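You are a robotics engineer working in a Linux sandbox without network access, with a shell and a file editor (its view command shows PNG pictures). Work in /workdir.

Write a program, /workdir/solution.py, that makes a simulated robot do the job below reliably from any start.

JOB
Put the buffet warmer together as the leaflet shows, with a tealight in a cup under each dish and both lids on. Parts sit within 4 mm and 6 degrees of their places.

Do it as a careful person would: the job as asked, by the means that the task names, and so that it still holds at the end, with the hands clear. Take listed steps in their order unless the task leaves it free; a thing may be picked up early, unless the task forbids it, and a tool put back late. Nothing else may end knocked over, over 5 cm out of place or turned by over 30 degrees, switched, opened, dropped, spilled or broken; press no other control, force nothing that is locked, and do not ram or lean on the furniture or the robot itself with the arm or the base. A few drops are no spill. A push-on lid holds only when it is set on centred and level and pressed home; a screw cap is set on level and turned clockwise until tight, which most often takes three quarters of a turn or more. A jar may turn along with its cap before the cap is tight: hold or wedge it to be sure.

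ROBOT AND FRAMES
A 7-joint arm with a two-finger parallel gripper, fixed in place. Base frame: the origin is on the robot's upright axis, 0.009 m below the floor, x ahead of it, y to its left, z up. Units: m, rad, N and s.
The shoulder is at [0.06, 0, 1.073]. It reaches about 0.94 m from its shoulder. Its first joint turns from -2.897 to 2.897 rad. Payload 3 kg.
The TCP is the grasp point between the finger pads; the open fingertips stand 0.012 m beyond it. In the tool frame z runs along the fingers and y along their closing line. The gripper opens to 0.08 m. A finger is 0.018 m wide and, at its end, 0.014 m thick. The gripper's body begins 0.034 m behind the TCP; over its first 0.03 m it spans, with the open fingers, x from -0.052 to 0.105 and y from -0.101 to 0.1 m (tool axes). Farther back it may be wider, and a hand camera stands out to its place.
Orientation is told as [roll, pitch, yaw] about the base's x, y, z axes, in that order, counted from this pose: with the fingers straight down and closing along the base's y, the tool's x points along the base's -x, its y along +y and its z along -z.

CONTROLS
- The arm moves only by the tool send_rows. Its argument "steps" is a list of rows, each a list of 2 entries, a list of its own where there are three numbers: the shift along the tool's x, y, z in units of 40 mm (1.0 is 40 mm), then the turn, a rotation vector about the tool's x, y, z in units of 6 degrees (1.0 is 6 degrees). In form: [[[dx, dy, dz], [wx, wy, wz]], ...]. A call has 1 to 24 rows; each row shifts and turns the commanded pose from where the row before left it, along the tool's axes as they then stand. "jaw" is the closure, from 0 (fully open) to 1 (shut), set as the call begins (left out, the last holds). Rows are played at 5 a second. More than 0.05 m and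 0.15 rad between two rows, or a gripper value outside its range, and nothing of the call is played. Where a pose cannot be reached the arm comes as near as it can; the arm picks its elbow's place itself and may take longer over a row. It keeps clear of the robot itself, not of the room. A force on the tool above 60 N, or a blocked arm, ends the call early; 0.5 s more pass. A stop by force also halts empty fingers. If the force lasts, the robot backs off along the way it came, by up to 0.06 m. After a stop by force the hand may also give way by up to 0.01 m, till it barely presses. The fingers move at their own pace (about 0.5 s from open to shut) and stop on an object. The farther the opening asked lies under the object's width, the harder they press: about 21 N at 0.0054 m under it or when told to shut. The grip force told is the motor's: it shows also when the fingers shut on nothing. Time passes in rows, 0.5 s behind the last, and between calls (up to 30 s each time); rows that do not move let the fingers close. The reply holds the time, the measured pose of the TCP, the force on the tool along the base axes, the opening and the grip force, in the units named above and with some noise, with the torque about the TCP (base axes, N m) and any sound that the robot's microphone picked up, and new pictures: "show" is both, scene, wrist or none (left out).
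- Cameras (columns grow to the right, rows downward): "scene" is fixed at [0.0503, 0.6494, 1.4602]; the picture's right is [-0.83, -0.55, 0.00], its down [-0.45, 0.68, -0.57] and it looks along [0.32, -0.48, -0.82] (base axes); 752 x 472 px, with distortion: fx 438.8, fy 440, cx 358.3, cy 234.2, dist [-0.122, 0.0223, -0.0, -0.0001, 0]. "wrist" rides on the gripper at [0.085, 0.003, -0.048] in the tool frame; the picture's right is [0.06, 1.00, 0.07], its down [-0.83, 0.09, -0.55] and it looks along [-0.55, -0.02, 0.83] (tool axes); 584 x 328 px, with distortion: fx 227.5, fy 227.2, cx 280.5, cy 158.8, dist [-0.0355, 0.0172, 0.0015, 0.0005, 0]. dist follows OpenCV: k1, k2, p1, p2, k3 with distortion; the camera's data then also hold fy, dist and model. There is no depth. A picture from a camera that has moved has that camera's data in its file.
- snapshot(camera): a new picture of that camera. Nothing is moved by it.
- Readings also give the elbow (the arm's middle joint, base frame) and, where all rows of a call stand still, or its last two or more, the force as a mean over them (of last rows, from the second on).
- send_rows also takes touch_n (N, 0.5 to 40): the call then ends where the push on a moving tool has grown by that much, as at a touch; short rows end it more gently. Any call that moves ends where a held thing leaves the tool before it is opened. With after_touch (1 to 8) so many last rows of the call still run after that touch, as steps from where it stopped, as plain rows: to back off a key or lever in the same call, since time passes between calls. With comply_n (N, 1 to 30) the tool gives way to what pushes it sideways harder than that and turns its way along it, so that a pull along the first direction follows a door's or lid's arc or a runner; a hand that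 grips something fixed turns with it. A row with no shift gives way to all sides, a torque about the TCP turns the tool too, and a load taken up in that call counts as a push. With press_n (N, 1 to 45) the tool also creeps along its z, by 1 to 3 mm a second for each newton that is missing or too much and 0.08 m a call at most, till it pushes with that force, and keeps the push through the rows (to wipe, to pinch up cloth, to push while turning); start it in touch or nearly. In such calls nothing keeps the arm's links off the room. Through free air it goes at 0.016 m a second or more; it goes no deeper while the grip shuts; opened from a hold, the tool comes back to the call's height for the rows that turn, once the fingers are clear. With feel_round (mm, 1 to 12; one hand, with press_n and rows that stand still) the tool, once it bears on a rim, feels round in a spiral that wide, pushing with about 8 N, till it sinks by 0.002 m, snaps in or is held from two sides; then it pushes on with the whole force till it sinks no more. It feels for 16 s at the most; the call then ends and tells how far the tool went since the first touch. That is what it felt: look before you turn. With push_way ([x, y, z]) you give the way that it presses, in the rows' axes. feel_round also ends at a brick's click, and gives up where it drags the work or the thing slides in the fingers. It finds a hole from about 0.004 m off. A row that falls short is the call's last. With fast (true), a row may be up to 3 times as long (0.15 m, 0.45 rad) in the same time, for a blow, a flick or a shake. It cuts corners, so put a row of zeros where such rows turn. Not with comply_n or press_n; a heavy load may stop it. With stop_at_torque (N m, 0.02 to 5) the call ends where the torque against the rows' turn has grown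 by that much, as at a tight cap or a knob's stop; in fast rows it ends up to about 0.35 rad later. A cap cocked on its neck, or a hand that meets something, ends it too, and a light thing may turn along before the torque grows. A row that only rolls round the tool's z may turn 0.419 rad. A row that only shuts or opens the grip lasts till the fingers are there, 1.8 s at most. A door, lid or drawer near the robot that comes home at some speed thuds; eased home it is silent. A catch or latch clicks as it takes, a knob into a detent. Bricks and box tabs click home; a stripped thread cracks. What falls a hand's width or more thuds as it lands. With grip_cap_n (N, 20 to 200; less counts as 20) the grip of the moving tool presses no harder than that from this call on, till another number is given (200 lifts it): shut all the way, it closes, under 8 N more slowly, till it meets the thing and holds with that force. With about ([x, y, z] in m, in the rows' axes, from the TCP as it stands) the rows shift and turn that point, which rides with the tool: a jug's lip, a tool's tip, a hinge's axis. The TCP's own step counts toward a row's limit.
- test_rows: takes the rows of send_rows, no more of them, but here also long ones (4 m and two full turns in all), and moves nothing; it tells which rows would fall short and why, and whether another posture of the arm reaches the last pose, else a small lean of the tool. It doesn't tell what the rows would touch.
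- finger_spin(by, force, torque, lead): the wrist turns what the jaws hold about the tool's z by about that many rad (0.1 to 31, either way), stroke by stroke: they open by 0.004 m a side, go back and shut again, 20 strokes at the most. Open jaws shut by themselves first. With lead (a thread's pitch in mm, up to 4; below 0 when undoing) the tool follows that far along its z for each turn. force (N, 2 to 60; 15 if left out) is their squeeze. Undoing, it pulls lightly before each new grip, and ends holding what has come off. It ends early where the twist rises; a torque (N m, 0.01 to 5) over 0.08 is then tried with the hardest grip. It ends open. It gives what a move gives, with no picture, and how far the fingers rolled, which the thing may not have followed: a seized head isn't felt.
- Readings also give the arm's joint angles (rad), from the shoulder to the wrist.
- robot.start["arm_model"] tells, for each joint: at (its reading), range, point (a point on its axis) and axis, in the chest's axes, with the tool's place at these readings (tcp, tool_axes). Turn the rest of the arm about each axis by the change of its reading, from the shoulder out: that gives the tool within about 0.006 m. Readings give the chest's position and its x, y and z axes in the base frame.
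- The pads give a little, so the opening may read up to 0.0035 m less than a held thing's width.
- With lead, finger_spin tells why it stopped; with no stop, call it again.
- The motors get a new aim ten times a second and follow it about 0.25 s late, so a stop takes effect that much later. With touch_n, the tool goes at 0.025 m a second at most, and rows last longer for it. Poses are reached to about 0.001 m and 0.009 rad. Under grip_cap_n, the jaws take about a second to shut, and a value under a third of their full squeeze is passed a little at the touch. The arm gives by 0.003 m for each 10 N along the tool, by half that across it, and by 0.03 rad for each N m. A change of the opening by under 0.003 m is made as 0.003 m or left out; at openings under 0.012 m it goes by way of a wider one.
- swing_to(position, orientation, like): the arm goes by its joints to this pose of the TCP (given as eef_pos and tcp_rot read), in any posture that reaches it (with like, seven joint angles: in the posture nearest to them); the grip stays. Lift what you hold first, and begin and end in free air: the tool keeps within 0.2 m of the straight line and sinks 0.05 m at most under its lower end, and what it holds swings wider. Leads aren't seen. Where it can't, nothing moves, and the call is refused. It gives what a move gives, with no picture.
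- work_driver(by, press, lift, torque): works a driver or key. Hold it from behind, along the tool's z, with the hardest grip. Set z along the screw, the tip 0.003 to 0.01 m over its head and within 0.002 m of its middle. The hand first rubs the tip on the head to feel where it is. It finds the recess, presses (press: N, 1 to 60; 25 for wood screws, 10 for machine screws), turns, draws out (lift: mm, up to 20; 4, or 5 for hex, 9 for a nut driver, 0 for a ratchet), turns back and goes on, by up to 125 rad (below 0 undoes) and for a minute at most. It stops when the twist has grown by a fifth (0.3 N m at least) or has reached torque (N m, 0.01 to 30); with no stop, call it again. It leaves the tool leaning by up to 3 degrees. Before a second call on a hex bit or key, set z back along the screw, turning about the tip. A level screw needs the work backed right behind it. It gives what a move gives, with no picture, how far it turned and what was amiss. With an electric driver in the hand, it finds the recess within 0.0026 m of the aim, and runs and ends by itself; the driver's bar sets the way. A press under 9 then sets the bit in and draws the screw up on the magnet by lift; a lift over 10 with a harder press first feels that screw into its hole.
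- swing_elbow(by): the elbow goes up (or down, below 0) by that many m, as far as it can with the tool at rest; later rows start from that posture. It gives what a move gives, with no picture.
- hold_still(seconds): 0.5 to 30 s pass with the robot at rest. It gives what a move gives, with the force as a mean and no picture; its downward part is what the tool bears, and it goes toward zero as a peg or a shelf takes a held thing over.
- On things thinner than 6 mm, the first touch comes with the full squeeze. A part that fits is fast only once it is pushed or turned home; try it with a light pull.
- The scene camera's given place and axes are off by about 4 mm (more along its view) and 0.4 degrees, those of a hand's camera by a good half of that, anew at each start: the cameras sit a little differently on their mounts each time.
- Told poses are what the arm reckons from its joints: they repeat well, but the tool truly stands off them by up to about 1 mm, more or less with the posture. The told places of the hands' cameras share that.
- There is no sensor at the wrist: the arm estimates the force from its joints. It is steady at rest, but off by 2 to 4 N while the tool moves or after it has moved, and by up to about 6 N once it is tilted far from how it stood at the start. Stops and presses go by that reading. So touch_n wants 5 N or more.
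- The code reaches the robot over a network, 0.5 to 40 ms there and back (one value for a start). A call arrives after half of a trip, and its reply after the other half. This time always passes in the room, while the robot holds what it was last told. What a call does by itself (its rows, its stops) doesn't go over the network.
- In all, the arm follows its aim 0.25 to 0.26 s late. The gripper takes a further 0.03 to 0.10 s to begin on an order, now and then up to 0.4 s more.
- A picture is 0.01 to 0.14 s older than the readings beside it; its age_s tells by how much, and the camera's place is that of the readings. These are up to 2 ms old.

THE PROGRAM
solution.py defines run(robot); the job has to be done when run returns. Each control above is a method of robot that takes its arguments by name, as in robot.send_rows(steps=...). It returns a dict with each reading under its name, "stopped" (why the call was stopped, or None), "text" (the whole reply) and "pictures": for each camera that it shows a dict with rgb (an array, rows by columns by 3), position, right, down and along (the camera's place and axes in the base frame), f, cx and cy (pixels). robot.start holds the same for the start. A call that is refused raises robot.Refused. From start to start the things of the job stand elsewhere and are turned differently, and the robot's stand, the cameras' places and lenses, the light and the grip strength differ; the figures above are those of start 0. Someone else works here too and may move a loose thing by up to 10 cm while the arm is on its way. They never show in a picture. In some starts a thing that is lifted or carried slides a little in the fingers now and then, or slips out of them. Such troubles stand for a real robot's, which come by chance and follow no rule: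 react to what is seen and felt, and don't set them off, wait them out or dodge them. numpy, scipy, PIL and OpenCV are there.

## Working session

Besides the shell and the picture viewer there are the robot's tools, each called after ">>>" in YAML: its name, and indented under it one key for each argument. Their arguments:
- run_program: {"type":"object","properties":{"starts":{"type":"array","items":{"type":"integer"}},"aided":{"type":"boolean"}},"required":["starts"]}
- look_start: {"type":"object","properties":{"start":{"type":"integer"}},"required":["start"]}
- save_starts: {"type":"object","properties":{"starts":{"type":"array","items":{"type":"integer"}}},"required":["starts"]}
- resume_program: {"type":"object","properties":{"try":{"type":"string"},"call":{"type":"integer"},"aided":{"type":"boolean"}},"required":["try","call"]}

Start 0 reads:
clock: 0.0
eef_pos: [0.3876, 0.1355, 1.0637]
tcp_rot: [0.0, 0.001, 0.0]
contact_force: [0.0, 0.0, 0.0]
wrist_torque: [0.0, 0.0, 0.0]
gripper_width: 0.08
grasp_force: 0.1
joint angles: [0.469, -0.602, -0.073, 2.665, -0.045, 1.079, 0.433]
elbow: [-0.0361, -0.0562, 1.38]
chest position: [0.0, 0.0003, 1.0731]
chest axes: [[1.0, 0.0002, 0.0], [-0.0002, 1.0, 0.0], [0.0, 0.0, 1.0]]
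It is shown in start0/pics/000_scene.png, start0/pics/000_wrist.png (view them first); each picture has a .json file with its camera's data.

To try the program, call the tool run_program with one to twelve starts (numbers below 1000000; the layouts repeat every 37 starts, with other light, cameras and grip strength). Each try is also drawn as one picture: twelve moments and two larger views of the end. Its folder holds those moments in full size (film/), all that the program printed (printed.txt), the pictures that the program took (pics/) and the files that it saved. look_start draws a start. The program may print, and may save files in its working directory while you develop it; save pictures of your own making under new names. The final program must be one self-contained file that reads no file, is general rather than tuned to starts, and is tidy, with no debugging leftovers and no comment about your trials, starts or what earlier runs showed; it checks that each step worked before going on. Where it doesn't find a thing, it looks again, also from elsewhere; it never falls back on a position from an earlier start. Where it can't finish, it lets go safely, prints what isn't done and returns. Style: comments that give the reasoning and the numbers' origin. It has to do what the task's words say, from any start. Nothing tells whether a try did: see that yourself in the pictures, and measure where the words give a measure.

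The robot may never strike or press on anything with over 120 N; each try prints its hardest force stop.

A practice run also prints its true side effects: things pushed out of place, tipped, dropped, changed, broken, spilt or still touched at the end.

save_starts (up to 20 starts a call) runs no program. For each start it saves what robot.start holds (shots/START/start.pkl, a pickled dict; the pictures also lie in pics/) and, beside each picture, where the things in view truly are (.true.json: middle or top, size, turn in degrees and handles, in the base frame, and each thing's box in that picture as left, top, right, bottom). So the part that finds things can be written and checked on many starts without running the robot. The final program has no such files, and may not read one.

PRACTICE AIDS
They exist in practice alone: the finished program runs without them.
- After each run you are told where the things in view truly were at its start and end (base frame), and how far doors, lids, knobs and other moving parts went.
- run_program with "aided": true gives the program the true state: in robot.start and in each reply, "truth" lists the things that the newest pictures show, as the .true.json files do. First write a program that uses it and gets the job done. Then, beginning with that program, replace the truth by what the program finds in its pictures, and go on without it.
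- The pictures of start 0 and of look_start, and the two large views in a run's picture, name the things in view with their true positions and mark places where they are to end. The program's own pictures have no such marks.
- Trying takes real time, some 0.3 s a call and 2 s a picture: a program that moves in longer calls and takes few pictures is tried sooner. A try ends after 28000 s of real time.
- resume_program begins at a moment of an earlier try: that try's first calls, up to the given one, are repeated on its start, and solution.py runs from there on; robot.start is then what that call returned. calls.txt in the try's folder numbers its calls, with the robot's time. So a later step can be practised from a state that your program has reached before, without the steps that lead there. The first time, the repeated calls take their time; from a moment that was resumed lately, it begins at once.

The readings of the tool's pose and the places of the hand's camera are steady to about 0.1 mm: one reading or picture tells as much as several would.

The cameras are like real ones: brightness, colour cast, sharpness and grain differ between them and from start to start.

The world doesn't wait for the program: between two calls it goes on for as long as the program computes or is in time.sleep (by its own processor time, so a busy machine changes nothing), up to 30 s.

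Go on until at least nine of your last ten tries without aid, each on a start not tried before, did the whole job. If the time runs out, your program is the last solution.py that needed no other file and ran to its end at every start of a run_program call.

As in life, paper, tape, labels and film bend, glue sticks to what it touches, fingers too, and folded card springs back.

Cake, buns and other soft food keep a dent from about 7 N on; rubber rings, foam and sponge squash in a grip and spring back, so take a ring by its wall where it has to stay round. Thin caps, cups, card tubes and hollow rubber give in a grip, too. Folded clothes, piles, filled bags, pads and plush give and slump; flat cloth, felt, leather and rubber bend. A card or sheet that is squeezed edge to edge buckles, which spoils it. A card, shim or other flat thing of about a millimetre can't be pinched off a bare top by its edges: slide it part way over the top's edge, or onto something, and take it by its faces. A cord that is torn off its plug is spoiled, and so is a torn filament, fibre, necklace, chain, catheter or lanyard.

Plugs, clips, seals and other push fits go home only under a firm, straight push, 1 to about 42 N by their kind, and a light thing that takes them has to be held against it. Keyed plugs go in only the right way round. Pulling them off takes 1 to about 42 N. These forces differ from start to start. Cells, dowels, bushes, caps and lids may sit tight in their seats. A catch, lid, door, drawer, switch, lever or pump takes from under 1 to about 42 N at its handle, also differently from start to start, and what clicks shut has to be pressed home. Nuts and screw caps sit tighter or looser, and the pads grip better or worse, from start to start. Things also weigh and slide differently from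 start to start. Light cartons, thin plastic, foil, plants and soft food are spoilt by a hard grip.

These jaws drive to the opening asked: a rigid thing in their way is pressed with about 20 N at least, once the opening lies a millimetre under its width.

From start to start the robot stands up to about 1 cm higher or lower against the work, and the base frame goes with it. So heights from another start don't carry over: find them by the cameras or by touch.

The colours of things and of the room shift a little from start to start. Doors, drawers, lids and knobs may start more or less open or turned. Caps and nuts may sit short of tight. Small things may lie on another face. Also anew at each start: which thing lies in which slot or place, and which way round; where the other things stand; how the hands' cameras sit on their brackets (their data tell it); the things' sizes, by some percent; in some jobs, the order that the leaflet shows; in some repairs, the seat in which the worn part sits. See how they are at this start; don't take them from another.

```bash
cd /workdir; ls -laR . | head -50; cat start0/pics/*.json; nproc; free -g; python3 -c "import cv2, scipy, numpy; print(cv2.__version__, scipy.__version__, numpy.__version__)"
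```

```text
.:
total 16
drwxr-xr-x  4 agent agent 4096 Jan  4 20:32 .
drwxr-xr-x 22 root  root  4096 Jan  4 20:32 ..
drwxr-xr-x  2 agent agent 4096 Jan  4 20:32 pics
drwxr-xr-x  3 agent agent 4096 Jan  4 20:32 start0

./pics:
total 8
drwxr-xr-x 2 agent agent 4096 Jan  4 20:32 .
drwxr-xr-x 4 agent agent 4096 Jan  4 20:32 ..

./start0:
total 12
drwxr-xr-x 3 agent agent 4096 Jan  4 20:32 .
drwxr-xr-x 4 agent agent 4096 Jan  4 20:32 ..
drwxr-xr-x 2 agent agent 4096 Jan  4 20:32 pics

./start0/pics:
total 752
drwxr-xr-x 2 agent agent   4096 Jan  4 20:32 .
drwxr-xr-x 3 agent agent   4096 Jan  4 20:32 ..
-rw-r--r-- 1 agent agent    273 Jan  1  1970 000_scene.json
-rw-r--r-- 1 agent agent 489347 Jan  1  1970 000_scene.png
-rw-r--r-- 1 agent agent    277 Jan  1  1970 000_wrist.json
-rw-r--r-- 1 agent agent 258795 Jan  1  1970 000_wrist.png
{"position": [0.0503, 0.6494, 1.4602], "right": [-0.8332, -0.553, 0.0], "down": [-0.4527, 0.682, -0.5743], "along": [0.3176, -0.4785, -0.8186], "f": 438.8, "cx": 358.3, "cy": 234.2, "fy": 440.0, "dist": [-0.122, 0.0223, -0.0, -0.0001, 0], "model": "radial", "age_s": 0.109}{"position": [0.3026, 0.1382, 1.1124], "right": [-0.0611, 0.9959, -0.0661], "down": [0.8325, 0.0874, 0.5471], "along": [0.5506, -0.0215, -0.8345], "f": 227.5, "cx": 280.5, "cy": 158.8, "fy": 227.2, "dist": [-0.0355, 0.0172, 0.0015, 0.0005, 0], "model": "radial", "age_s": 0.02}2
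               total        used        free      shared  buff/cache   available
Mem:               3           0           3           0           0           3
Swap:              0           0           0
4.12.0 1.16.1 2.3.5
```

View /workdir/start0/pics/000_scene.png

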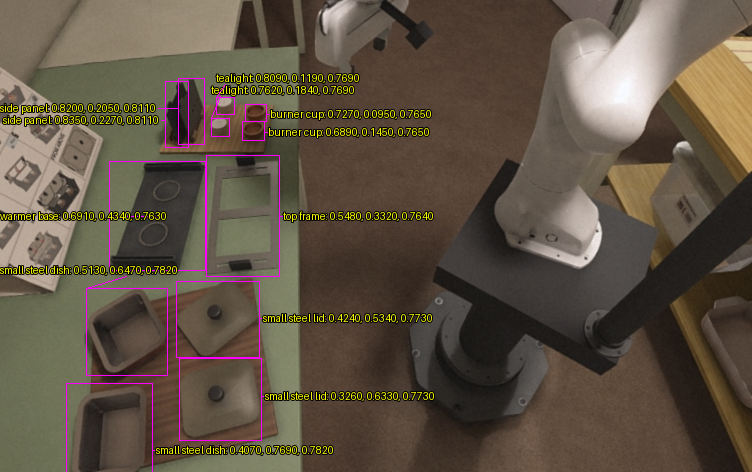

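View /workdir/start0/pics/000_wrist.png

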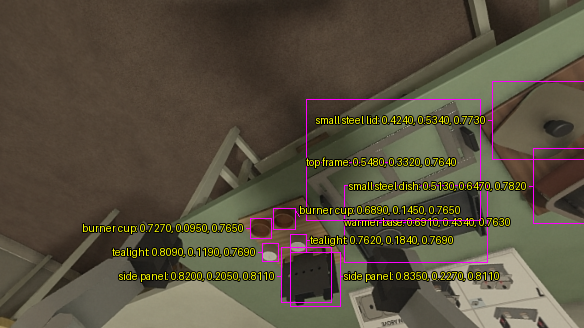

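>>> save_starts:
  starts: [0,1,2,3,4,5,6,7,8,9,10,11,12,13,14,15,16,17,18,19]

```text
shots/0: start.pkl, pics/000_scene.true.json, pics/000_wrist.true.json
shots/1: start.pkl, pics/000_scene.true.json, pics/000_wrist.true.json
shots/2: start.pkl, pics/000_scene.true.json, pics/000_wrist.true.json
shots/3: start.pkl, pics/000_scene.true.json, pics/000_wrist.true.json
shots/4: start.pkl, pics/000_scene.true.json, pics/000_wrist.true.json
shots/5: start.pkl, pics/000_scene.true.json, pics/000_wrist.true.json
shots/6: start.pkl, pics/000_scene.true.json, pics/000_wrist.true.json
shots/7: start.pkl, pics/000_scene.true.json, pics/000_wrist.true.json
shots/8: start.pkl, pics/000_scene.true.json, pics/000_wrist.true.json
shots/9: start.pkl, pics/000_scene.true.json, pics/000_wrist.true.json
shots/10: start.pkl, pics/000_scene.true.json, pics/000_wrist.true.json
shots/11: start.pkl, pics/000_scene.true.json, pics/000_wrist.true.json
shots/12: start.pkl, pics/000_scene.true.json, pics/000_wrist.true.json
shots/13: start.pkl, pics/000_scene.true.json, pics/000_wrist.true.json
shots/14: start.pkl, pics/000_scene.true.json, pics/000_wrist.true.json
shots/15: start.pkl, pics/000_scene.true.json, pics/000_wrist.true.json
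shots/16: start.pkl, pics/000_scene.true.json, pics/000_wrist.true.json
shots/17: start.pkl, pics/000_scene.true.json, pics/000_wrist.true.json
shots/18: start.pkl, pics/000_scene.true.json, pics/000_wrist.true.json
shots/19: start.pkl, pics/000_scene.true.json, pics/000_wrist.true.json
```

>>> look_start:
  start: 1

```text
clock: 0.0
eef_pos: [-0.0258, 0.4058, 1.0867]
tcp_rot: [0.001, -0.002, 0.002]
contact_force: [0.0, 0.0, 0.0]
wrist_torque: [0.0, 0.0, 0.0]
gripper_width: 0.0799
grasp_force: 0.1
joint angles: [1.225, -0.482, 0.504, 2.456, 0.25, 1.124, 1.571]
elbow: [-0.0051, -0.0641, 1.3871]
chest position: [0.0001, 0.0, 1.0731]
chest axes: [[1.0, 0.0, 0.0], [0.0, 1.0, 0.0], [0.0, 0.0, 1.0]]
pictures: runs/002_start1/pics/000_scene.png, runs/002_start1/pics/000_wrist.png
```

```bash
cd /workdir; ls shots/0 shots/0/pics; cat shots/0/pics/000_scene.true.json; echo; python3 -c "
import pickle
d=pickle.load(open('shots/0/start.pkl','rb'))
for k,v in d.items():
    if k=='pictures':
        for c,p in v.items(): print(c,{a:(b if a!='rgb' else b.shape) for a,b in p.items()})
    else: print(k,v)
"
```

```text
shots/0:
pics
start.pkl

shots/0/pics:
000_scene.json
000_scene.png
000_scene.true.json
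000_wrist.json
000_wrist.png
000_wrist.true.json
{"time_s": 0.0, "things": [{"name": "warmer base", "centre": [0.691, 0.434, 0.763], "size": [0.268, 0.135, 0.027], "yaw": -55.0, "tilt": 0, "foot_top_z": [0.749, 0.776], "box": [109, 161, 205, 270]}, {"name": "top frame", "centre": [0.548, 0.332, 0.764], "size": [0.278, 0.139, 0.03], "yaw": -49.0, "tilt": 0, "foot_top_z": [0.749, 0.779], "box": [206, 155, 279, 276]}, {"name": "side panel", "centre": [0.82, 0.205, 0.811], "size": [0.119, 0.003, 0.108], "yaw": 123.0, "tilt": 0, "foot_top_z": [0.757, 0.865], "box": [178, 78, 204, 144]}, {"name": "burner cup", "centre": [0.689, 0.145, 0.765], "size": [0.048, 0.048, 0.016], "yaw": -16.0, "tilt": 0, "foot_top_z": [0.757, 0.773], "box": [242, 121, 264, 140]}, {"name": "tealight", "centre": [0.762, 0.184, 0.769], "size": [0.038, 0.038, 0.024], "yaw": -140.0, "tilt": 0, "foot_top_z": [0.757, 0.781], "box": [211, 118, 229, 136]}, {"name": "small steel dish", "centre": [0.407, 0.769, 0.782], "size": [0.107, 0.124, 0.05], "yaw": 46.0, "tilt": 0, "foot_top_z": [0.757, 0.807], "handles": [[0.373, 0.734, 0.807], [0.441, 0.804, 0.807]], "box": [66, 383, 152, 486]}, {"name": "small steel lid", "centre": [0.326, 0.633, 0.773], "size": [0.103, 0.12, 0.033], "yaw": 140.0, "tilt": 0, "foot_top_z": [0.757, 0.79], "box": [179, 358, 261, 440]}, {"name": "side panel", "centre": [0.835, 0.227, 0.811], "size": [0.119, 0.003, 0.108], "yaw": 122.0, "tilt": 0, "foot_top_z": [0.757, 0.865], "box": [165, 81, 188, 147]}, {"name": "burner cup", "centre": [0.727, 0.095, 0.765], "size": [0.048, 0.048, 0.016], "yaw": -95.0, "tilt": 0, "foot_top_z": [0.757, 0.773], "box": [245, 104, 266, 121]}, {"name": "tealight", "centre": [0.809, 0.119, 0.769], "size": [0.038, 0.038, 0.024], "yaw": 62.0, "tilt": 0, "foot_top_z":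 [0.757, 0.781], "box": [216, 97, 234, 114]}, {"name": "small steel dish", "centre": [0.513, 0.647, 0.782], "size": [0.107, 0.124, 0.05], "yaw": -108.0, "tilt": 0, "foot_top_z": [0.757, 0.807], "handles": [[0.528, 0.693, 0.807], [0.498, 0.6, 0.807]], "box": [86, 288, 167, 375]}, {"name": "small steel lid", "centre": [0.424, 0.534, 0.773], "size": [0.103, 0.12, 0.033], "yaw": -12.0, "tilt": 0, "foot_top_z": [0.757, 0.79], "box": [176, 281, 259, 357]}]}
stopped None
text clock: 0.0
eef_pos: [0.3876, 0.1355, 1.0637]
tcp_rot: [0.0, 0.001, 0.0]
contact_force: [0.0, 0.0, 0.0]
wrist_torque: [0.0, 0.0, 0.0]
gripper_width: 0.08
grasp_force: 0.1
joint angles: [0.469, -0.602, -0.073, 2.665, -0.045, 1.079, 0.433]
elbow: [-0.0361, -0.0562, 1.38]
chest position: [0.0, 0.0003, 1.0731]
chest axes: [[1.0, 0.0002, 0.0], [-0.0002, 1.0, 0.0], [0.0, 0.0, 1.0]]
clock 0.0
eef_pos [0.3876, 0.1355, 1.0637]
tcp_rot [0.0, 0.001, 0.0]
contact_force [0.0, 0.0, 0.0]
wrist_torque [0.0, 0.0, 0.0]
gripper_width 0.08
grasp_force 0.1
joint angles [0.469, -0.602, -0.073, 2.665, -0.045, 1.079, 0.433]
elbow [-0.0361, -0.0562, 1.38]
chest position [0.0, 0.0003, 1.0731]
chest axes [[1.0, 0.0002, 0.0], [-0.0002, 1.0, 0.0], [0.0, 0.0, 1.0]]
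scene {'position': array([0.0503, 0.6494, 1.4602]), 'right': array([-0.8332, -0.553 ,  0.    ]), 'down': array([-0.4527,  0.682 , -0.5743]), 'along': array([ 0.3176, -0.4785, -0.8186]), 'f': 438.8, 'cx': 358.3, 'cy': 234.2, 'fy': 440.0, 'dist': array([-1.22e-01,  2.23e-02, -0.00e+00, -1.00e-04,  0.00e+00]), 'model': 'radial', 'age_s': 0.109, 'rgb': (472, 752, 3)}
wrist {'position': array([0.3026, 0.1382, 1.1124]), 'right': array([-0.0611,  0.9959, -0.0661]), 'down': array([0.8325, 0.0874, 0.5471]), 'along': array([ 0.5506, -0.0215, -0.8345]), 'f': 227.5, 'cx': 280.5, 'cy': 158.8, 'fy': 227.2, 'dist': array([-0.0355,  0.0172,  0.0015,  0.0005,  0.    ]), 'model': 'radial', 'age_s': 0.02, 'rgb': (328, 584, 3)}
arm_model {'at': [0.47019, -0.60196, -0.07313, 2.66564, -0.04625, 1.07826, 0.43214], 'range': [[-2.86234, 2.86234], [-1.72788, 1.72788], [-2.86234, 2.86234], [0.10472, 3.03687], [-2.86234, 2.86234], [-0.57596, 3.12414], [-3.64774, 2.07694]], 'point': [[0.06, 0.0, 0.0], [0.06, 0.0, 0.0], [-0.0995, -0.0811, 0.2604], [-0.0363, -0.0557, 0.307], [0.3078, 0.0988, 0.1977], [0.3078, 0.0988, 0.1977], [0.3876, 0.1356, 0.0906]], 'axis': [[0.0, 0.0, 1.0], [-0.4531, 0.8914, 0.0], [-0.5048, -0.2566, 0.8242], [-0.3982, 0.9164, 0.0414], [0.7997, 0.3689, -0.4737], [-0.4185, 0.9082, 0.0007], [-0.0012, 0.0003, -1.0]], 'slides': [False, False, False, False, False, False, False], 'tcp': [0.3875, 0.1356, -0.0094], 'tool_axes': [[-1.0, 0.0004, 0.0012], [0.0004, 1.0, 0.0003], [-0.0012, 0.0003, -1.0]]}
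```

View /workdir/runs/002_start1/pics/000_scene.png

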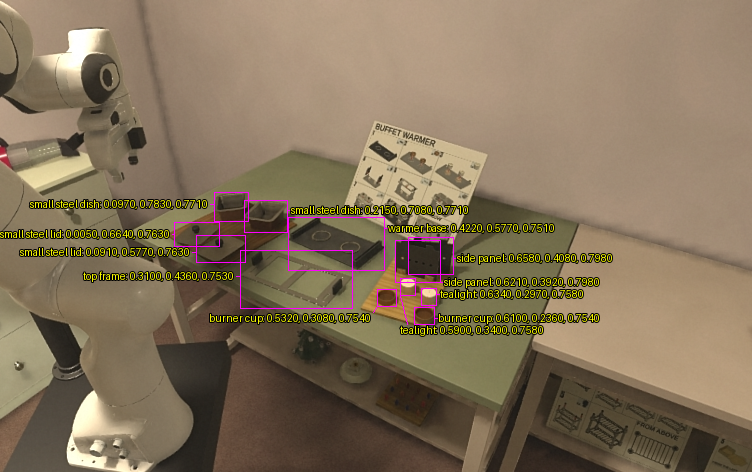

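```bash
cd /workdir; mkdir -p dev view; cat > dev/montage.py <<'E'
import cv2,sys,numpy as np
def mont(fs,cols,out,scale=1):
    ims=[cv2.imread(f) for f in fs]
    h=max(i.shape[0] for i in ims); w=max(i.shape[1] for i in ims)
    rows=(len(ims)+cols-1)//cols
    M=np.zeros((rows*h,cols*w,3),np.uint8)
    for k,i in enumerate(ims):
        M[k//cols*h:k//cols*h+i.shape[0],k%cols*w:k%cols*w+i.shape[1]]=i
        cv2.putText(M,fs[k][-34:],(k%cols*w+4,k//cols*h+14),0,.45,(0,255,255),1)
    if scale!=1: M=cv2.resize(M,None,fx=scale,fy=scale,interpolation=cv2.INTER_AREA if scale<1 else cv2.INTER_CUBIC)
    cv2.imwrite(out,M)
if __name__=='__main__':
    mont(sys.argv[4:],int(sys.argv[2]),sys.argv[1],float(sys.argv[3]))
E
python3 dev/montage.py view/m.png 3 0.85 $(for i in 2 3 4 5 6 7 8 9 10 11 12 13; do echo shots/$i/pics/000_scene.png; done)
python3 - <<'E'
import json,pickle,numpy as np
for s in range(20):
    d=pickle.load(open(f'shots/{s}/start.pkl','rb'))
    T=json.load(open(f'shots/{s}/pics/000_scene.true.json'))['things']
    print(s,'eef',d['eef_pos'],d['tcp_rot'],'cam',d['pictures']['scene']['position'],d['pictures']['scene']['f'],d['pictures']['wrist']['f'],len(T))
    if s<8:
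      for t in sorted(T,key=lambda t:t['name']): print('   ',t['name'],t['centre'],t['size'],t['yaw'],t['foot_top_z'])
E
```

```text
0 eef [0.3876, 0.1355, 1.0637] [0.0, 0.001, 0.0] cam [0.0503 0.6494 1.4602] 438.8 227.5 12
    burner cup [0.689, 0.145, 0.765] [0.048, 0.048, 0.016] -16.0 [0.757, 0.773]
    burner cup [0.727, 0.095, 0.765] [0.048, 0.048, 0.016] -95.0 [0.757, 0.773]
    side panel [0.82, 0.205, 0.811] [0.119, 0.003, 0.108] 123.0 [0.757, 0.865]
    side panel [0.835, 0.227, 0.811] [0.119, 0.003, 0.108] 122.0 [0.757, 0.865]
    small steel dish [0.407, 0.769, 0.782] [0.107, 0.124, 0.05] 46.0 [0.757, 0.807]
    small steel dish [0.513, 0.647, 0.782] [0.107, 0.124, 0.05] -108.0 [0.757, 0.807]
    small steel lid [0.326, 0.633, 0.773] [0.103, 0.12, 0.033] 140.0 [0.757, 0.79]
    small steel lid [0.424, 0.534, 0.773] [0.103, 0.12, 0.033] -12.0 [0.757, 0.79]
    tealight [0.762, 0.184, 0.769] [0.038, 0.038, 0.024] -140.0 [0.757, 0.781]
    tealight [0.809, 0.119, 0.769] [0.038, 0.038, 0.024] 62.0 [0.757, 0.781]
    top frame [0.548, 0.332, 0.764] [0.278, 0.139, 0.03] -49.0 [0.749, 0.779]
    warmer base [0.691, 0.434, 0.763] [0.268, 0.135, 0.027] -55.0 [0.749, 0.776]
1 eef [-0.0258, 0.4058, 1.0867] [0.001, -0.002, 0.002] cam [ 0.4001 -0.4989  1.4494] 442.5 234.0 12
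    burner cup [0.532, 0.308, 0.754] [0.046, 0.046, 0.015] 34.0 [0.746, 0.761]
    burner cup [0.61, 0.236, 0.754] [0.046, 0.046, 0.015] 130.0 [0.746, 0.761]
    side panel [0.621, 0.392, 0.798] [0.114, 0.003, 0.104] 150.0 [0.746, 0.85]
    side panel [0.658, 0.408, 0.798] [0.114, 0.003, 0.104] 163.0 [0.746, 0.85]
    small steel dish [0.097, 0.783, 0.771] [0.103, 0.119, 0.048] 6.0 [0.747, 0.795]
    small steel dish [0.215, 0.708, 0.771] [0.103, 0.119, 0.048] 157.0 [0.747, 0.795]
    small steel lid [0.005, 0.664, 0.763] [0.099, 0.115, 0.031] 156.0 [0.747, 0.778]
    small steel lid [0.091, 0.577, 0.763] [0.099, 0.115, 0.031] -38.0 [0.747, 0.778]
    tealight [0.59, 0.34, 0.758] [0.036, 0.036, 0.023] 152.0 [0.746, 0.769]
    tealight [0.634, 0.297, 0.758] [0.036, 0.036, 0.023] 45.0 [0.746, 0.769]
    top frame [0.31, 0.436, 0.753] [0.267, 0.133, 0.029] -35.0 [0.739, 0.767]
    warmer base [0.422, 0.577, 0.751] [0.257, 0.129, 0.026] -42.0 [0.739, 0.764]
2 eef [0.3643, 0.3469, 1.0863] [0.0, 0.0, 0.004] cam [0.3999 0.4997 1.4576] 402.3 247.3 13
    burner cup [0.59, 0.196, 0.763] [0.047, 0.047, 0.016] -26.0 [0.755, 0.771]
    burner cup [0.632, 0.098, 0.763] [0.047, 0.047, 0.016] 26.0 [0.755, 0.771]
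    serving board [0.222, 0.582, 0.751] [0.291, 0.302, 0.008] -48.0 [0.747, 0.755]
    side panel [0.682, 0.221, 0.809] [0.119, 0.003, 0.108] 170.0 [0.755, 0.862]
    side panel [0.711, 0.261, 0.809] [0.119, 0.003, 0.108] 145.0 [0.755, 0.862]
    small steel dish [0.223, 0.703, 0.78] [0.107, 0.123, 0.049] 134.0 [0.755, 0.804]
    small steel dish [0.335, 0.582, 0.78] [0.107, 0.123, 0.049] -156.0 [0.755, 0.804]
    small steel lid [0.072, 0.612, 0.771] [0.103, 0.12, 0.033] -169.0 [0.755, 0.787]
    small steel lid [0.197, 0.47, 0.771] [0.103, 0.12, 0.033] 127.0 [0.755, 0.787]
    tealight [0.76, 0.099, 0.759] [0.038, 0.038, 0.024] -172.0 [0.747, 0.771]
    tealight [0.64, 0.183, 0.767] [0.038, 0.038, 0.024] 40.0 [0.755, 0.778]
    top frame [0.413, 0.312, 0.762] [0.277, 0.138, 0.03] -51.0 [0.747, 0.777]
    warmer base [0.536, 0.436, 0.76] [0.267, 0.134, 0.027] -56.0 [0.747, 0.774]
3 eef [0.3927, 0.2256, 1.0363] [0.0, 0.0, 0.0] cam [0.0506 0.6498 1.2919] 284.4 246.6 13
    burner cup [0.516, 0.196, 0.757] [0.048, 0.048, 0.016] -142.0 [0.749, 0.765]
    burner cup [0.641, 0.059, 0.749] [0.048, 0.048, 0.016] -51.0 [0.741, 0.757]
    side panel [0.678, 0.23, 0.803] [0.12, 0.003, 0.109] 152.0 [0.749, 0.858]
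    side panel [0.706, 0.269, 0.803] [0.12, 0.003, 0.109] 129.0 [0.749, 0.858]
    slotted board [0.628, 0.206, 0.753] [0.169, 0.249, 0.024] -51.0 [0.741, 0.765]
    small steel dish [0.233, 0.768, 0.774] [0.108, 0.125, 0.05] 52.0 [0.749, 0.799]
    small steel dish [0.35, 0.685, 0.774] [0.108, 0.125, 0.05] 140.0 [0.749, 0.799]
    small steel lid [0.125, 0.668, 0.766] [0.104, 0.121, 0.033] -169.0 [0.749, 0.782]
    small steel lid [0.236, 0.583, 0.766] [0.104, 0.121, 0.033] 144.0 [0.749, 0.782]
    tealight [0.575, 0.224, 0.761] [0.038, 0.038, 0.024] 144.0 [0.749, 0.773]
    tealight [0.765, 0.16, 0.753] [0.038, 0.038, 0.024] -16.0 [0.741, 0.765]
    top frame [0.399, 0.34, 0.756] [0.279, 0.14, 0.03] -57.0 [0.741, 0.771]
    warmer base [0.526, 0.47, 0.754] [0.269, 0.136, 0.027] -67.0 [0.741, 0.768]
4 eef [0.238, 0.4401, 1.0155] [0.0, 0.0, 0.001] cam [0.3999 0.4997 1.2909] 372.0 211.7 13
    burner cup [0.826, 0.278, 0.748] [0.047, 0.047, 0.016] 6.0 [0.74, 0.756]
    burner cup [0.584, 0.305, 0.756] [0.047, 0.047, 0.016] 98.0 [0.748, 0.764]
    serving board [0.289, 0.73, 0.744] [0.256, 0.266, 0.008] -51.0 [0.74, 0.748]
    side panel [0.711, 0.361, 0.801] [0.117, 0.003, 0.107] 129.0 [0.748, 0.855]
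    side panel [0.749, 0.392, 0.801] [0.117, 0.003, 0.107] 129.0 [0.748, 0.855]
    small steel dish [0.153, 0.737, 0.773] [0.106, 0.122, 0.049] 169.0 [0.748, 0.797]
    small steel dish [0.283, 0.815, 0.773] [0.106, 0.122, 0.049] 51.0 [0.748, 0.797]
    small steel lid [0.263, 0.632, 0.765] [0.102, 0.118, 0.032] 140.0 [0.748, 0.781]
    small steel lid [0.384, 0.722, 0.765] [0.102, 0.118, 0.032] -51.0 [0.748, 0.781]
    tealight [0.666, 0.362, 0.76] [0.037, 0.037, 0.023] 150.0 [0.748, 0.772]
    tealight [0.712, 0.188, 0.752] [0.037, 0.037, 0.023] 72.0 [0.74, 0.764]
    top frame [0.428, 0.445, 0.755] [0.274, 0.137, 0.029] -57.0 [0.74, 0.77]
    warmer base [0.556, 0.573, 0.754] [0.264, 0.133, 0.026] -49.0 [0.74, 0.767]
5 eef [0.2003, 0.4471, 1.0217] [0.0, 0.0, 0.0] cam [0.4    0.4999 1.295 ] 290.1 256.7 13
    burner cup [0.521, 0.319, 0.76] [0.045, 0.045, 0.015] -116.0 [0.752, 0.768]
    burner cup [0.597, 0.252, 0.76] [0.045, 0.045, 0.015] 116.0 [0.752, 0.768]
    serving board [0.242, 0.752, 0.749] [0.286, 0.296, 0.007] -51.0 [0.745, 0.752]
    side panel [0.676, 0.352, 0.804] [0.113, 0.003, 0.103] -22.0 [0.752, 0.855]
    side panel [0.712, 0.382, 0.804] [0.113, 0.003, 0.103] 129.0 [0.752, 0.855]
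    small steel dish [0.239, 0.646, 0.776] [0.102, 0.118, 0.047] 112.0 [0.752, 0.799]
    small steel dish [0.353, 0.723, 0.776] [0.102, 0.118, 0.047] -149.0 [0.752, 0.799]
    small steel lid [0.247, 0.843, 0.768] [0.098, 0.114, 0.031] -74.0 [0.752, 0.783]
    small steel lid [0.129, 0.756, 0.768] [0.098, 0.114, 0.031] -60.0 [0.752, 0.783]
    tealight [0.761, 0.269, 0.756] [0.036, 0.036, 0.023] 79.0 [0.745, 0.768]
    tealight [0.66, 0.255, 0.764] [0.036, 0.036, 0.023] 32.0 [0.752, 0.775]
    top frame [0.378, 0.45, 0.759] [0.264, 0.132, 0.028] -44.0 [0.745, 0.773]
    warmer base [0.521, 0.58, 0.758] [0.255, 0.128, 0.025] -46.0 [0.745, 0.77]
6 eef [0.1342, 0.3733, 0.9991] [-0.002, 0.0, 0.0] cam [0.2204 0.5003 1.2926] 273.3 245.5 13
    burner cup [0.492, 0.199, 0.757] [0.045, 0.045, 0.015] 36.0 [0.75, 0.765]
    burner cup [0.649, 0.099, 0.75] [0.045, 0.045, 0.015] 47.0 [0.742, 0.757]
    serving board [0.205, 0.65, 0.746] [0.291, 0.302, 0.008] -52.0 [0.742, 0.75]
    side panel [0.614, 0.217, 0.801] [0.113, 0.003, 0.103] 114.0 [0.75, 0.853]
    side panel [0.674, 0.243, 0.801] [0.113, 0.003, 0.103] 124.0 [0.75, 0.853]
    small steel dish [0.248, 0.816, 0.774] [0.102, 0.118, 0.047] 83.0 [0.75, 0.797]
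    small steel dish [0.317, 0.661, 0.774] [0.102, 0.118, 0.047] 68.0 [0.75, 0.797]
    small steel lid [0.084, 0.65, 0.765] [0.098, 0.114, 0.031] 87.0 [0.75, 0.781]
    small steel lid [0.174, 0.539, 0.765] [0.098, 0.114, 0.031] 125.0 [0.75, 0.781]
    tealight [0.547, 0.185, 0.761] [0.036, 0.036, 0.023] -113.0 [0.75, 0.773]
    tealight [0.718, 0.139, 0.754] [0.036, 0.036, 0.023] 166.0 [0.742, 0.765]
    top frame [0.346, 0.361, 0.757] [0.264, 0.132, 0.028] -40.0 [0.742, 0.771]
    warmer base [0.49, 0.44, 0.755] [0.255, 0.128, 0.025] -41.0 [0.742, 0.768]
7 eef [0.385, 0.0324, 1.0743] [0.0, 0.0, 0.0] cam [0.0509 0.5002 1.459 ] 276.0 204.9 12
    burner cup [0.643, 0.147, 0.764] [0.045, 0.045, 0.015] 81.0 [0.756, 0.771]
    burner cup [0.728, 0.09, 0.764] [0.045, 0.045, 0.015] 8.0 [0.756, 0.771]
    side panel [0.769, 0.179, 0.807] [0.112, 0.003, 0.102] -88.0 [0.756, 0.858]
    side panel [0.805, 0.233, 0.807] [0.112, 0.003, 0.102] 134.0 [0.756, 0.858]
    small steel dish [0.421, 0.707, 0.78] [0.101, 0.117, 0.047] 37.0 [0.756, 0.803]
    small steel dish [0.279, 0.635, 0.78] [0.101, 0.117, 0.047] -98.0 [0.756, 0.803]
    small steel lid [0.484, 0.577, 0.772] [0.097, 0.113, 0.031] 104.0 [0.756, 0.787]
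    small steel lid [0.364, 0.497, 0.772] [0.097, 0.113, 0.031] 147.0 [0.756, 0.787]
    tealight [0.705, 0.189, 0.767] [0.036, 0.036, 0.022] -43.0 [0.756, 0.779]
    tealight [0.805, 0.048, 0.76] [0.036, 0.036, 0.022] 160.0 [0.749, 0.771]
    top frame [0.475, 0.269, 0.763] [0.262, 0.131, 0.028] -50.0 [0.749, 0.777]
    warmer base [0.617, 0.385, 0.761] [0.253, 0.127, 0.025] -50.0 [0.749, 0.774]
8 eef [0.4256, 0.3411, 1.0495] [0.0, 0.0, 0.0] cam [0.22   0.6499 1.2875] 379.5 242.6 13
9 eef [0.3459, 0.4401, 1.0537] [0.0, 0.0, 0.0] cam [0.3999 0.6496 1.2875] 284.4 276.7 13
10 eef [0.4295, 0.0571, 1.0275] [-0.002, 0.002, 0.005] cam [0.22   0.4995 1.4488] 301.9 231.5 13
11 eef [0.4756, -0.0316, 1.0535] [0.0, 0.0, 0.0] cam [0.2196 0.6494 1.4524] 283.2 256.1 13
12 eef [0.049, 0.4654, 1.0605] [0.0, 0.0, 0.0] cam [0.3995 0.6497 1.4602] 290.3 274.9 13
13 eef [0.4613, 0.1656, 1.0765] [0.001, 0.003, -0.002] cam [ 0.2199 -0.4989  1.4515] 429.9 231.6 13
14 eef [0.4199, 0.2114, 0.9931] [-0.002, 0.002, 0.002] cam [0.2198 0.6495 1.4545] 379.4 249.3 13
15 eef [0.5217, 0.1968, 1.0671] [0.0, 0.0, 0.002] cam [ 0.2207 -0.6492  1.4434] 410.6 250.8 13
16 eef [0.273, 0.4282, 1.0215] [0.0, 0.0, -0.002] cam [0.3997 0.6496 1.2929] 307.5 218.9 13
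17 eef [0.275, 0.4147, 1.0008] [0.0, 0.0, 0.0] cam [0.3998 0.4999 1.4536] 418.1 213.7 13
18 eef [0.41, 0.0798, 1.0474] [0.0, 0.002, 0.002] cam [0.3997 0.6495 1.4427] 343.4 232.4 13
19 eef [0.3974, 0.2779, 1.0683] [0.0, 0.0, 0.0] cam [ 0.3996 -0.6491  1.4483] 443.9 227.9 12
```

View /workdir/view/m.png

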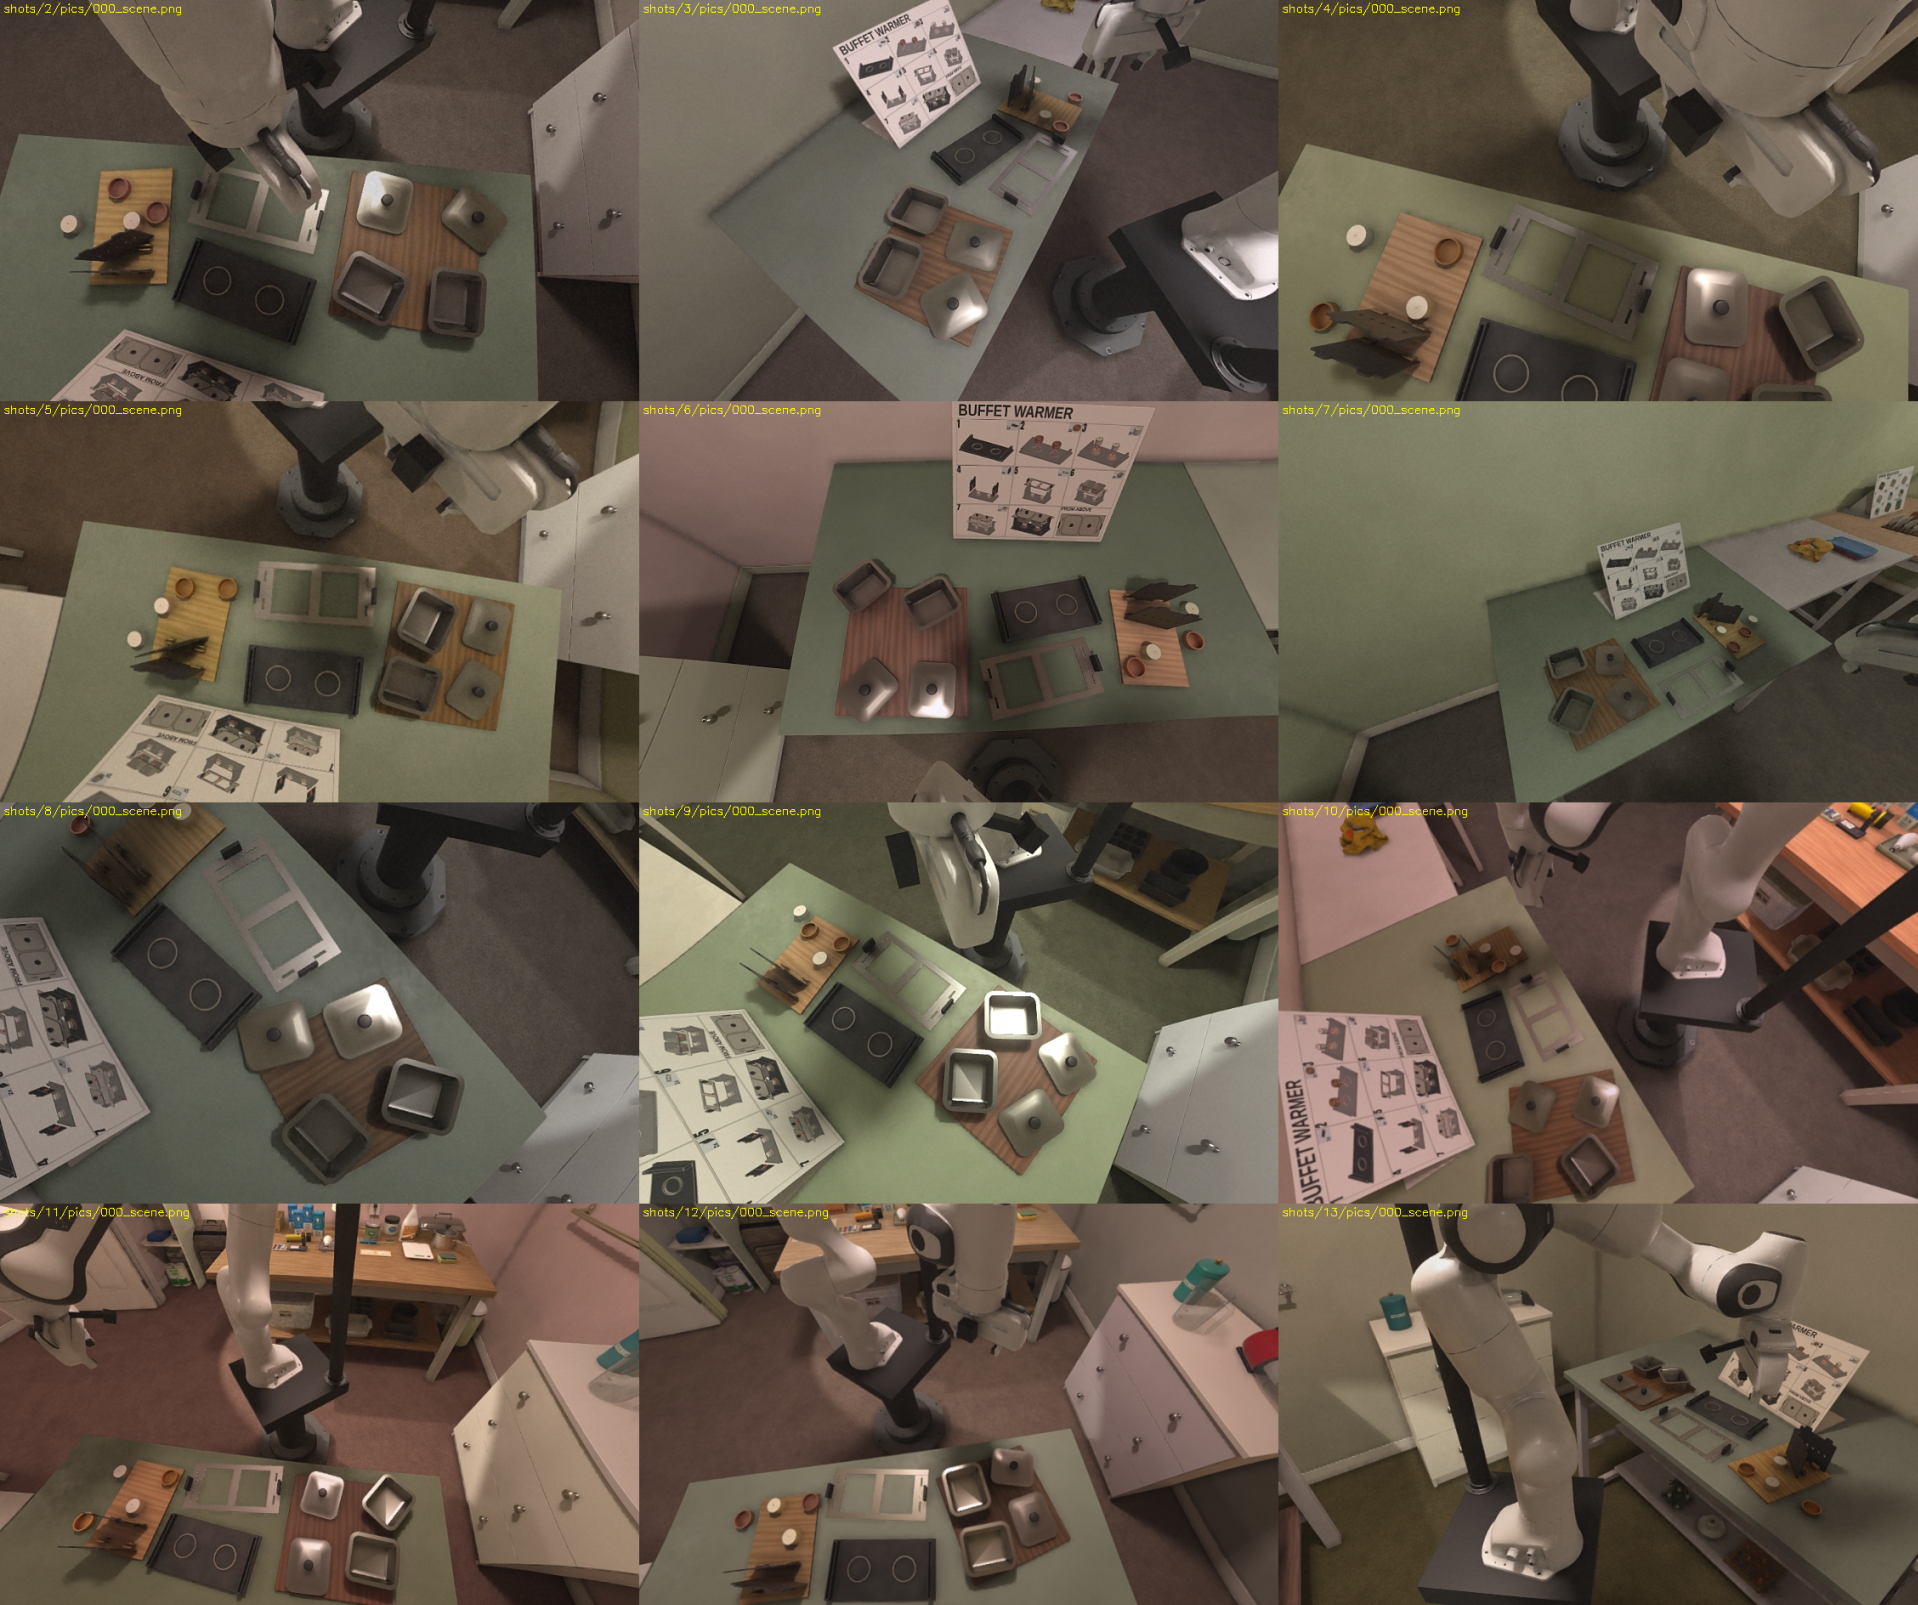

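```bash
cd /workdir; cat > solution.py <<'E'
import numpy as np, json, pickle
from scipy.spatial.transform import Rotation as Rot
R0=np.diag([-1.,1,-1])
def Rz(a): return Rot.from_rotvec([0,0,a]).as_matrix()
def Ry(a): return Rot.from_rotvec([0,a,0]).as_matrix()
class A:
    def __init__(s,r): s.r=r; s.upd(r.start)
    def upd(s,o):
        s.o=o; s.p=np.array(o['eef_pos']); s.R=Rot.from_euler('xyz',o['tcp_rot']).as_matrix()@R0
    def go(s,p,R,show=None,**k):
        d=np.array(p)-s.p; w=Rot.from_matrix(s.R.T@R).as_rotvec()
        n=int(max(1,np.ceil(np.linalg.norm(d)/.04),np.ceil(np.linalg.norm(w)/.13)))
        rows=[];Rc=s.R
        for i in range(n):
            rows.append([list(Rc.T@d/n/.04),list(w/n/np.radians(6))]); Rc=Rc@Rot.from_rotvec(w/n).as_matrix()
        rows+=[[[0,0,0],[0,0,0]]]
        while rows:
            c,rows=rows[:24],rows[24:]
            kk=dict(k)
            if show and not rows: kk['show']=show
            s.upd(s.r.send_rows(steps=c,**kk))
        print('go',np.round(p,4),'err',np.round((s.p-p)*1000,1),np.round(Rot.from_matrix(s.R@R.T).as_rotvec(),4),s.o['stopped'],s.o['joint angles'],s.o['clock'],s.o['contact_force'])
    def look(s,tgt,dist,yaw,tilt):
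        R=Rz(yaw)@Ry(-tilt)@R0
        al=R@np.array([-.55+.25,0,.83+.12]); al/=np.linalg.norm(al)
        al=R@np.array([-.3,0,.954])
        p=np.array(tgt)-al*dist-R@np.array([.085,0,-.048])
        s.go(p,R,show='wrist')
def run(robot):
    a=A(robot)
    T=robot.start['truth']
    print(T)
    T=T['things'] if isinstance(T,dict) else T
    g=lambda n:[t for t in T if t['name']==n]
    b=g('warmer base')[0]; c=np.array(b['centre']); az=np.radians(b['yaw']+90)
    u=np.array([np.cos(az),np.sin(az),0])
    a.go(c-u*0.03+[0,0,.22],Rz(az-.1)@Ry(-.75)@R0,show='both')
    print(a.o['text'])
    a.go(c+u*0.05+[0,0,.16],Rz(az-.1)@Ry(-.95)@R0,show='both')
    a.go(c-u*0.03+[0,0,.22],Rz(az-.1)@Ry(-.3)@R0)
    for n,ds in (('warmer base',.2),('top frame',.2),('small steel dish',.17),('small steel lid',.15),('burner cup',.15),('side panel',.21)):
        t=min(g(n),key=lambda t:np.hypot(*t['centre'][:2])); c=np.array(t['centre']); az=np.arctan2(c[1],c[0]-.06)
        a.go([a.p[0],a.p[1],max(a.p[2],.97)],a.R)
        a.look(c,.32,az,0)
        a.look(c,ds,az,0)
        a.look(c,ds+.03,az,.6)
        a.look(c,ds+.03,az+1.4,.5)
E
```

```text
(no output)
```

>>> run_program:
  starts: [6]
  aided: true

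```text
start 6: the program ran to its end; ended at 63 s after 33 calls; force stops 0; side effects: none; picture: runs/003_start6/film.png
truly, at the start (base frame, m): warmer base middle [0.49, 0.44, 0.755], turned -41.0 degrees; top frame middle [0.346, 0.361, 0.757], turned -40.0 degrees; side panel middle [0.614, 0.217, 0.801], turned 114.0 degrees; burner cup middle [0.492, 0.199, 0.757], turned 36.0 degrees; tealight middle [0.547, 0.185, 0.761], turned -113.0 degrees; small steel dish middle [0.248, 0.816, 0.774], turned 83.0 degrees; small steel lid middle [0.084, 0.65, 0.765], turned 87.0 degrees; side panel middle [0.674, 0.243, 0.801], turned 124.0 degrees; burner cup middle [0.649, 0.099, 0.75], turned 47.0 degrees; tealight middle [0.718, 0.139, 0.754], turned 166.0 degrees; small steel dish middle [0.317, 0.661, 0.774], turned 68.0 degrees; small steel lid middle [0.174, 0.539, 0.765], turned 125.0 degrees; serving board middle [0.205, 0.65, 0.746], turned -52.0 degrees
truly, at the end (base frame, m): warmer base middle [0.49, 0.44, 0.755], turned -41.0 degrees; top frame middle [0.346, 0.361, 0.757], turned -40.0 degrees; side panel middle [0.614, 0.217, 0.801], turned 114.0 degrees; burner cup middle [0.492, 0.199, 0.757], turned 36.0 degrees; tealight middle [0.547, 0.185, 0.761], turned -113.0 degrees; small steel dish middle [0.248, 0.816, 0.774], turned 83.0 degrees; small steel lid middle [0.084, 0.65, 0.765], turned 87.0 degrees; side panel middle [0.674, 0.243, 0.801], turned 124.0 degrees; burner cup middle [0.649, 0.099, 0.75], turned 47.0 degrees; tealight middle [0.718, 0.139, 0.754], turned 166.0 degrees; small steel dish middle [0.317, 0.661, 0.774], turned 68.0 degrees; small steel lid middle [0.174, 0.539, 0.765], turned 125.0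 degrees; slotted board middle [0.589, 0.2, 0.754], turned -56.0 degrees
.662, 0.684, -0.744, 1.766, -1.909, -0.469, 2.086] 30.2 [1.7, 0.9, 1.5]
go [0.3569 0.637  0.9113] err [-40.9 -21.7  -4.3] [ 0.0805  0.0167 -0.9324] None [0.99, 0.745, 0.045, 1.414, -2.59, -0.569, 2.075] 31.7 [0.0, 0.8, 0.5]
go [0.316  0.6153 0.97  ] err [ -1.   -1.7 -53.8] [0.0065 0.0049 0.0007] None [0.984, 0.724, 0.047, 1.426, -2.581, -0.576, 2.068] 32.5 [2.0, -0.5, 0.8]
go [0.1717 0.5282 1.0223] err [ 139.3   82.6 -103.9] [ 0.5736 -0.0622  0.2945] None [1.0, 0.703, 0.035, 1.452, -2.587, -0.567, 2.086] 33.2 [2.4, -1.9, 0.6]
go [0.1823 0.5781 0.8601] err [123.   30.3  56. ] [ 0.5613 -0.0615  0.2862] None [1.035, 0.695, -0.003, 1.471, -2.562, -0.565, 2.089] 33.9 [1.7, 0.1, 1.8]
go [0.1648 0.4957 0.8846] err [ 1.1  0.3 -0.7] [-0.0045 -0.0067  0.0006] None [0.531, 0.305, 0.665, 2.353, -2.225, 0.068, 1.958] 35.6 [0.9, 0.0, 0.1]
go [0.2038 0.5271 0.8884] err [-0.8 -0.   0.5] [ 0.003   0.0074 -0.0044] None [-0.14, 1.194, 1.363, 2.182, -0.895, 0.878, -1.04] 39.5 [0.0, 0.1, 1.6]
go [0.203  0.5271 0.97  ] err [ 0.1 -0.2 -0.2] [-0.0008 -0.0019 -0.002 ] None [-0.204, 1.147, 1.538, 2.171, -0.787, 1.002, -1.023] 40.8 [0.2, 0.8, 0.5]
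go [0.482  0.1944 1.0143] err [0.5 1.  0.3] [ 0.0031 -0.0019  0.0033] None [-1.384, 0.588, 1.89, 2.386, -0.646, 1.059, 0.482] 45.3 [-1.3, 1.1, 1.9]
go [0.5283 0.2157 0.8521] err [-0.4 -0.2 -0.2] [-0.0013  0.0027 -0.0017] None [-0.688, 0.625, 1.082, 2.285, -0.869, 0.742, 0.592] 47.0 [0.1, 0.1, 2.8]
go [0.4518 0.1805 0.8766] err [-0.2 -0.3 -0.1] [ 0.0039 -0.0026  0.001 ] None [-1.035, 0.318, 1.258, 2.587, -2.409, 0.183, 2.065] 48.9 [0.8, -1.4, 2.2]
go [0.5003 0.168  0.8804] err [ 0.1  0.7 -0.2] [-0.0021  0.004  -0.0003] None [-1.274, 1.15, 1.389, 2.421, -0.942, 0.826, -1.023] 52.9 [-0.1, 0.6, 0.0]
go [0.5004 0.1687 0.97  ] err [-0.2 -0.1  0.2] [-0.0012  0.0006 -0.0015] None [-1.368, 1.143, 1.63, 2.41, -0.799, 0.99, -1.007] 54.2 [1.7, 0.4, -2.2]
go [0.6038 0.213  1.0583] err [-0.1  0.2  0.1] [-0.0024 -0.002  -0.0033] None [-0.862, 0.466, 1.388, 1.93, -0.503, 1.169, 0.347] 57.3 [-1.0, -0.6, 0.7]
go [0.6345 0.225  0.9533] err [-0.5  0.1 -0.5] [ 0.0026 -0.0011  0.0077] None [-0.607, 0.661, 1.117, 1.899, -0.695, 1.035, 0.431] 58.6 [-2.8, -0.7, 0.2]
go [0.5289 0.1836 0.9577] err [ 0.  -0.   0.4] [-0.0034 -0.0003 -0.0056] None [-1.269, -0.016, 1.457, 2.63, -0.953, -0.138, 0.808] 60.4 [2.0, -1.1, 3.3]
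go [0.6292 0.1432 0.966 ] err [ 0.1  1.3 -0.6] [0.0037 0.007  0.004 ] None [-1.11, 1.145, 1.475, 1.991, -0.737, 1.068, -1.138] 63.3 [0.9, -0.3, -0.3]
```

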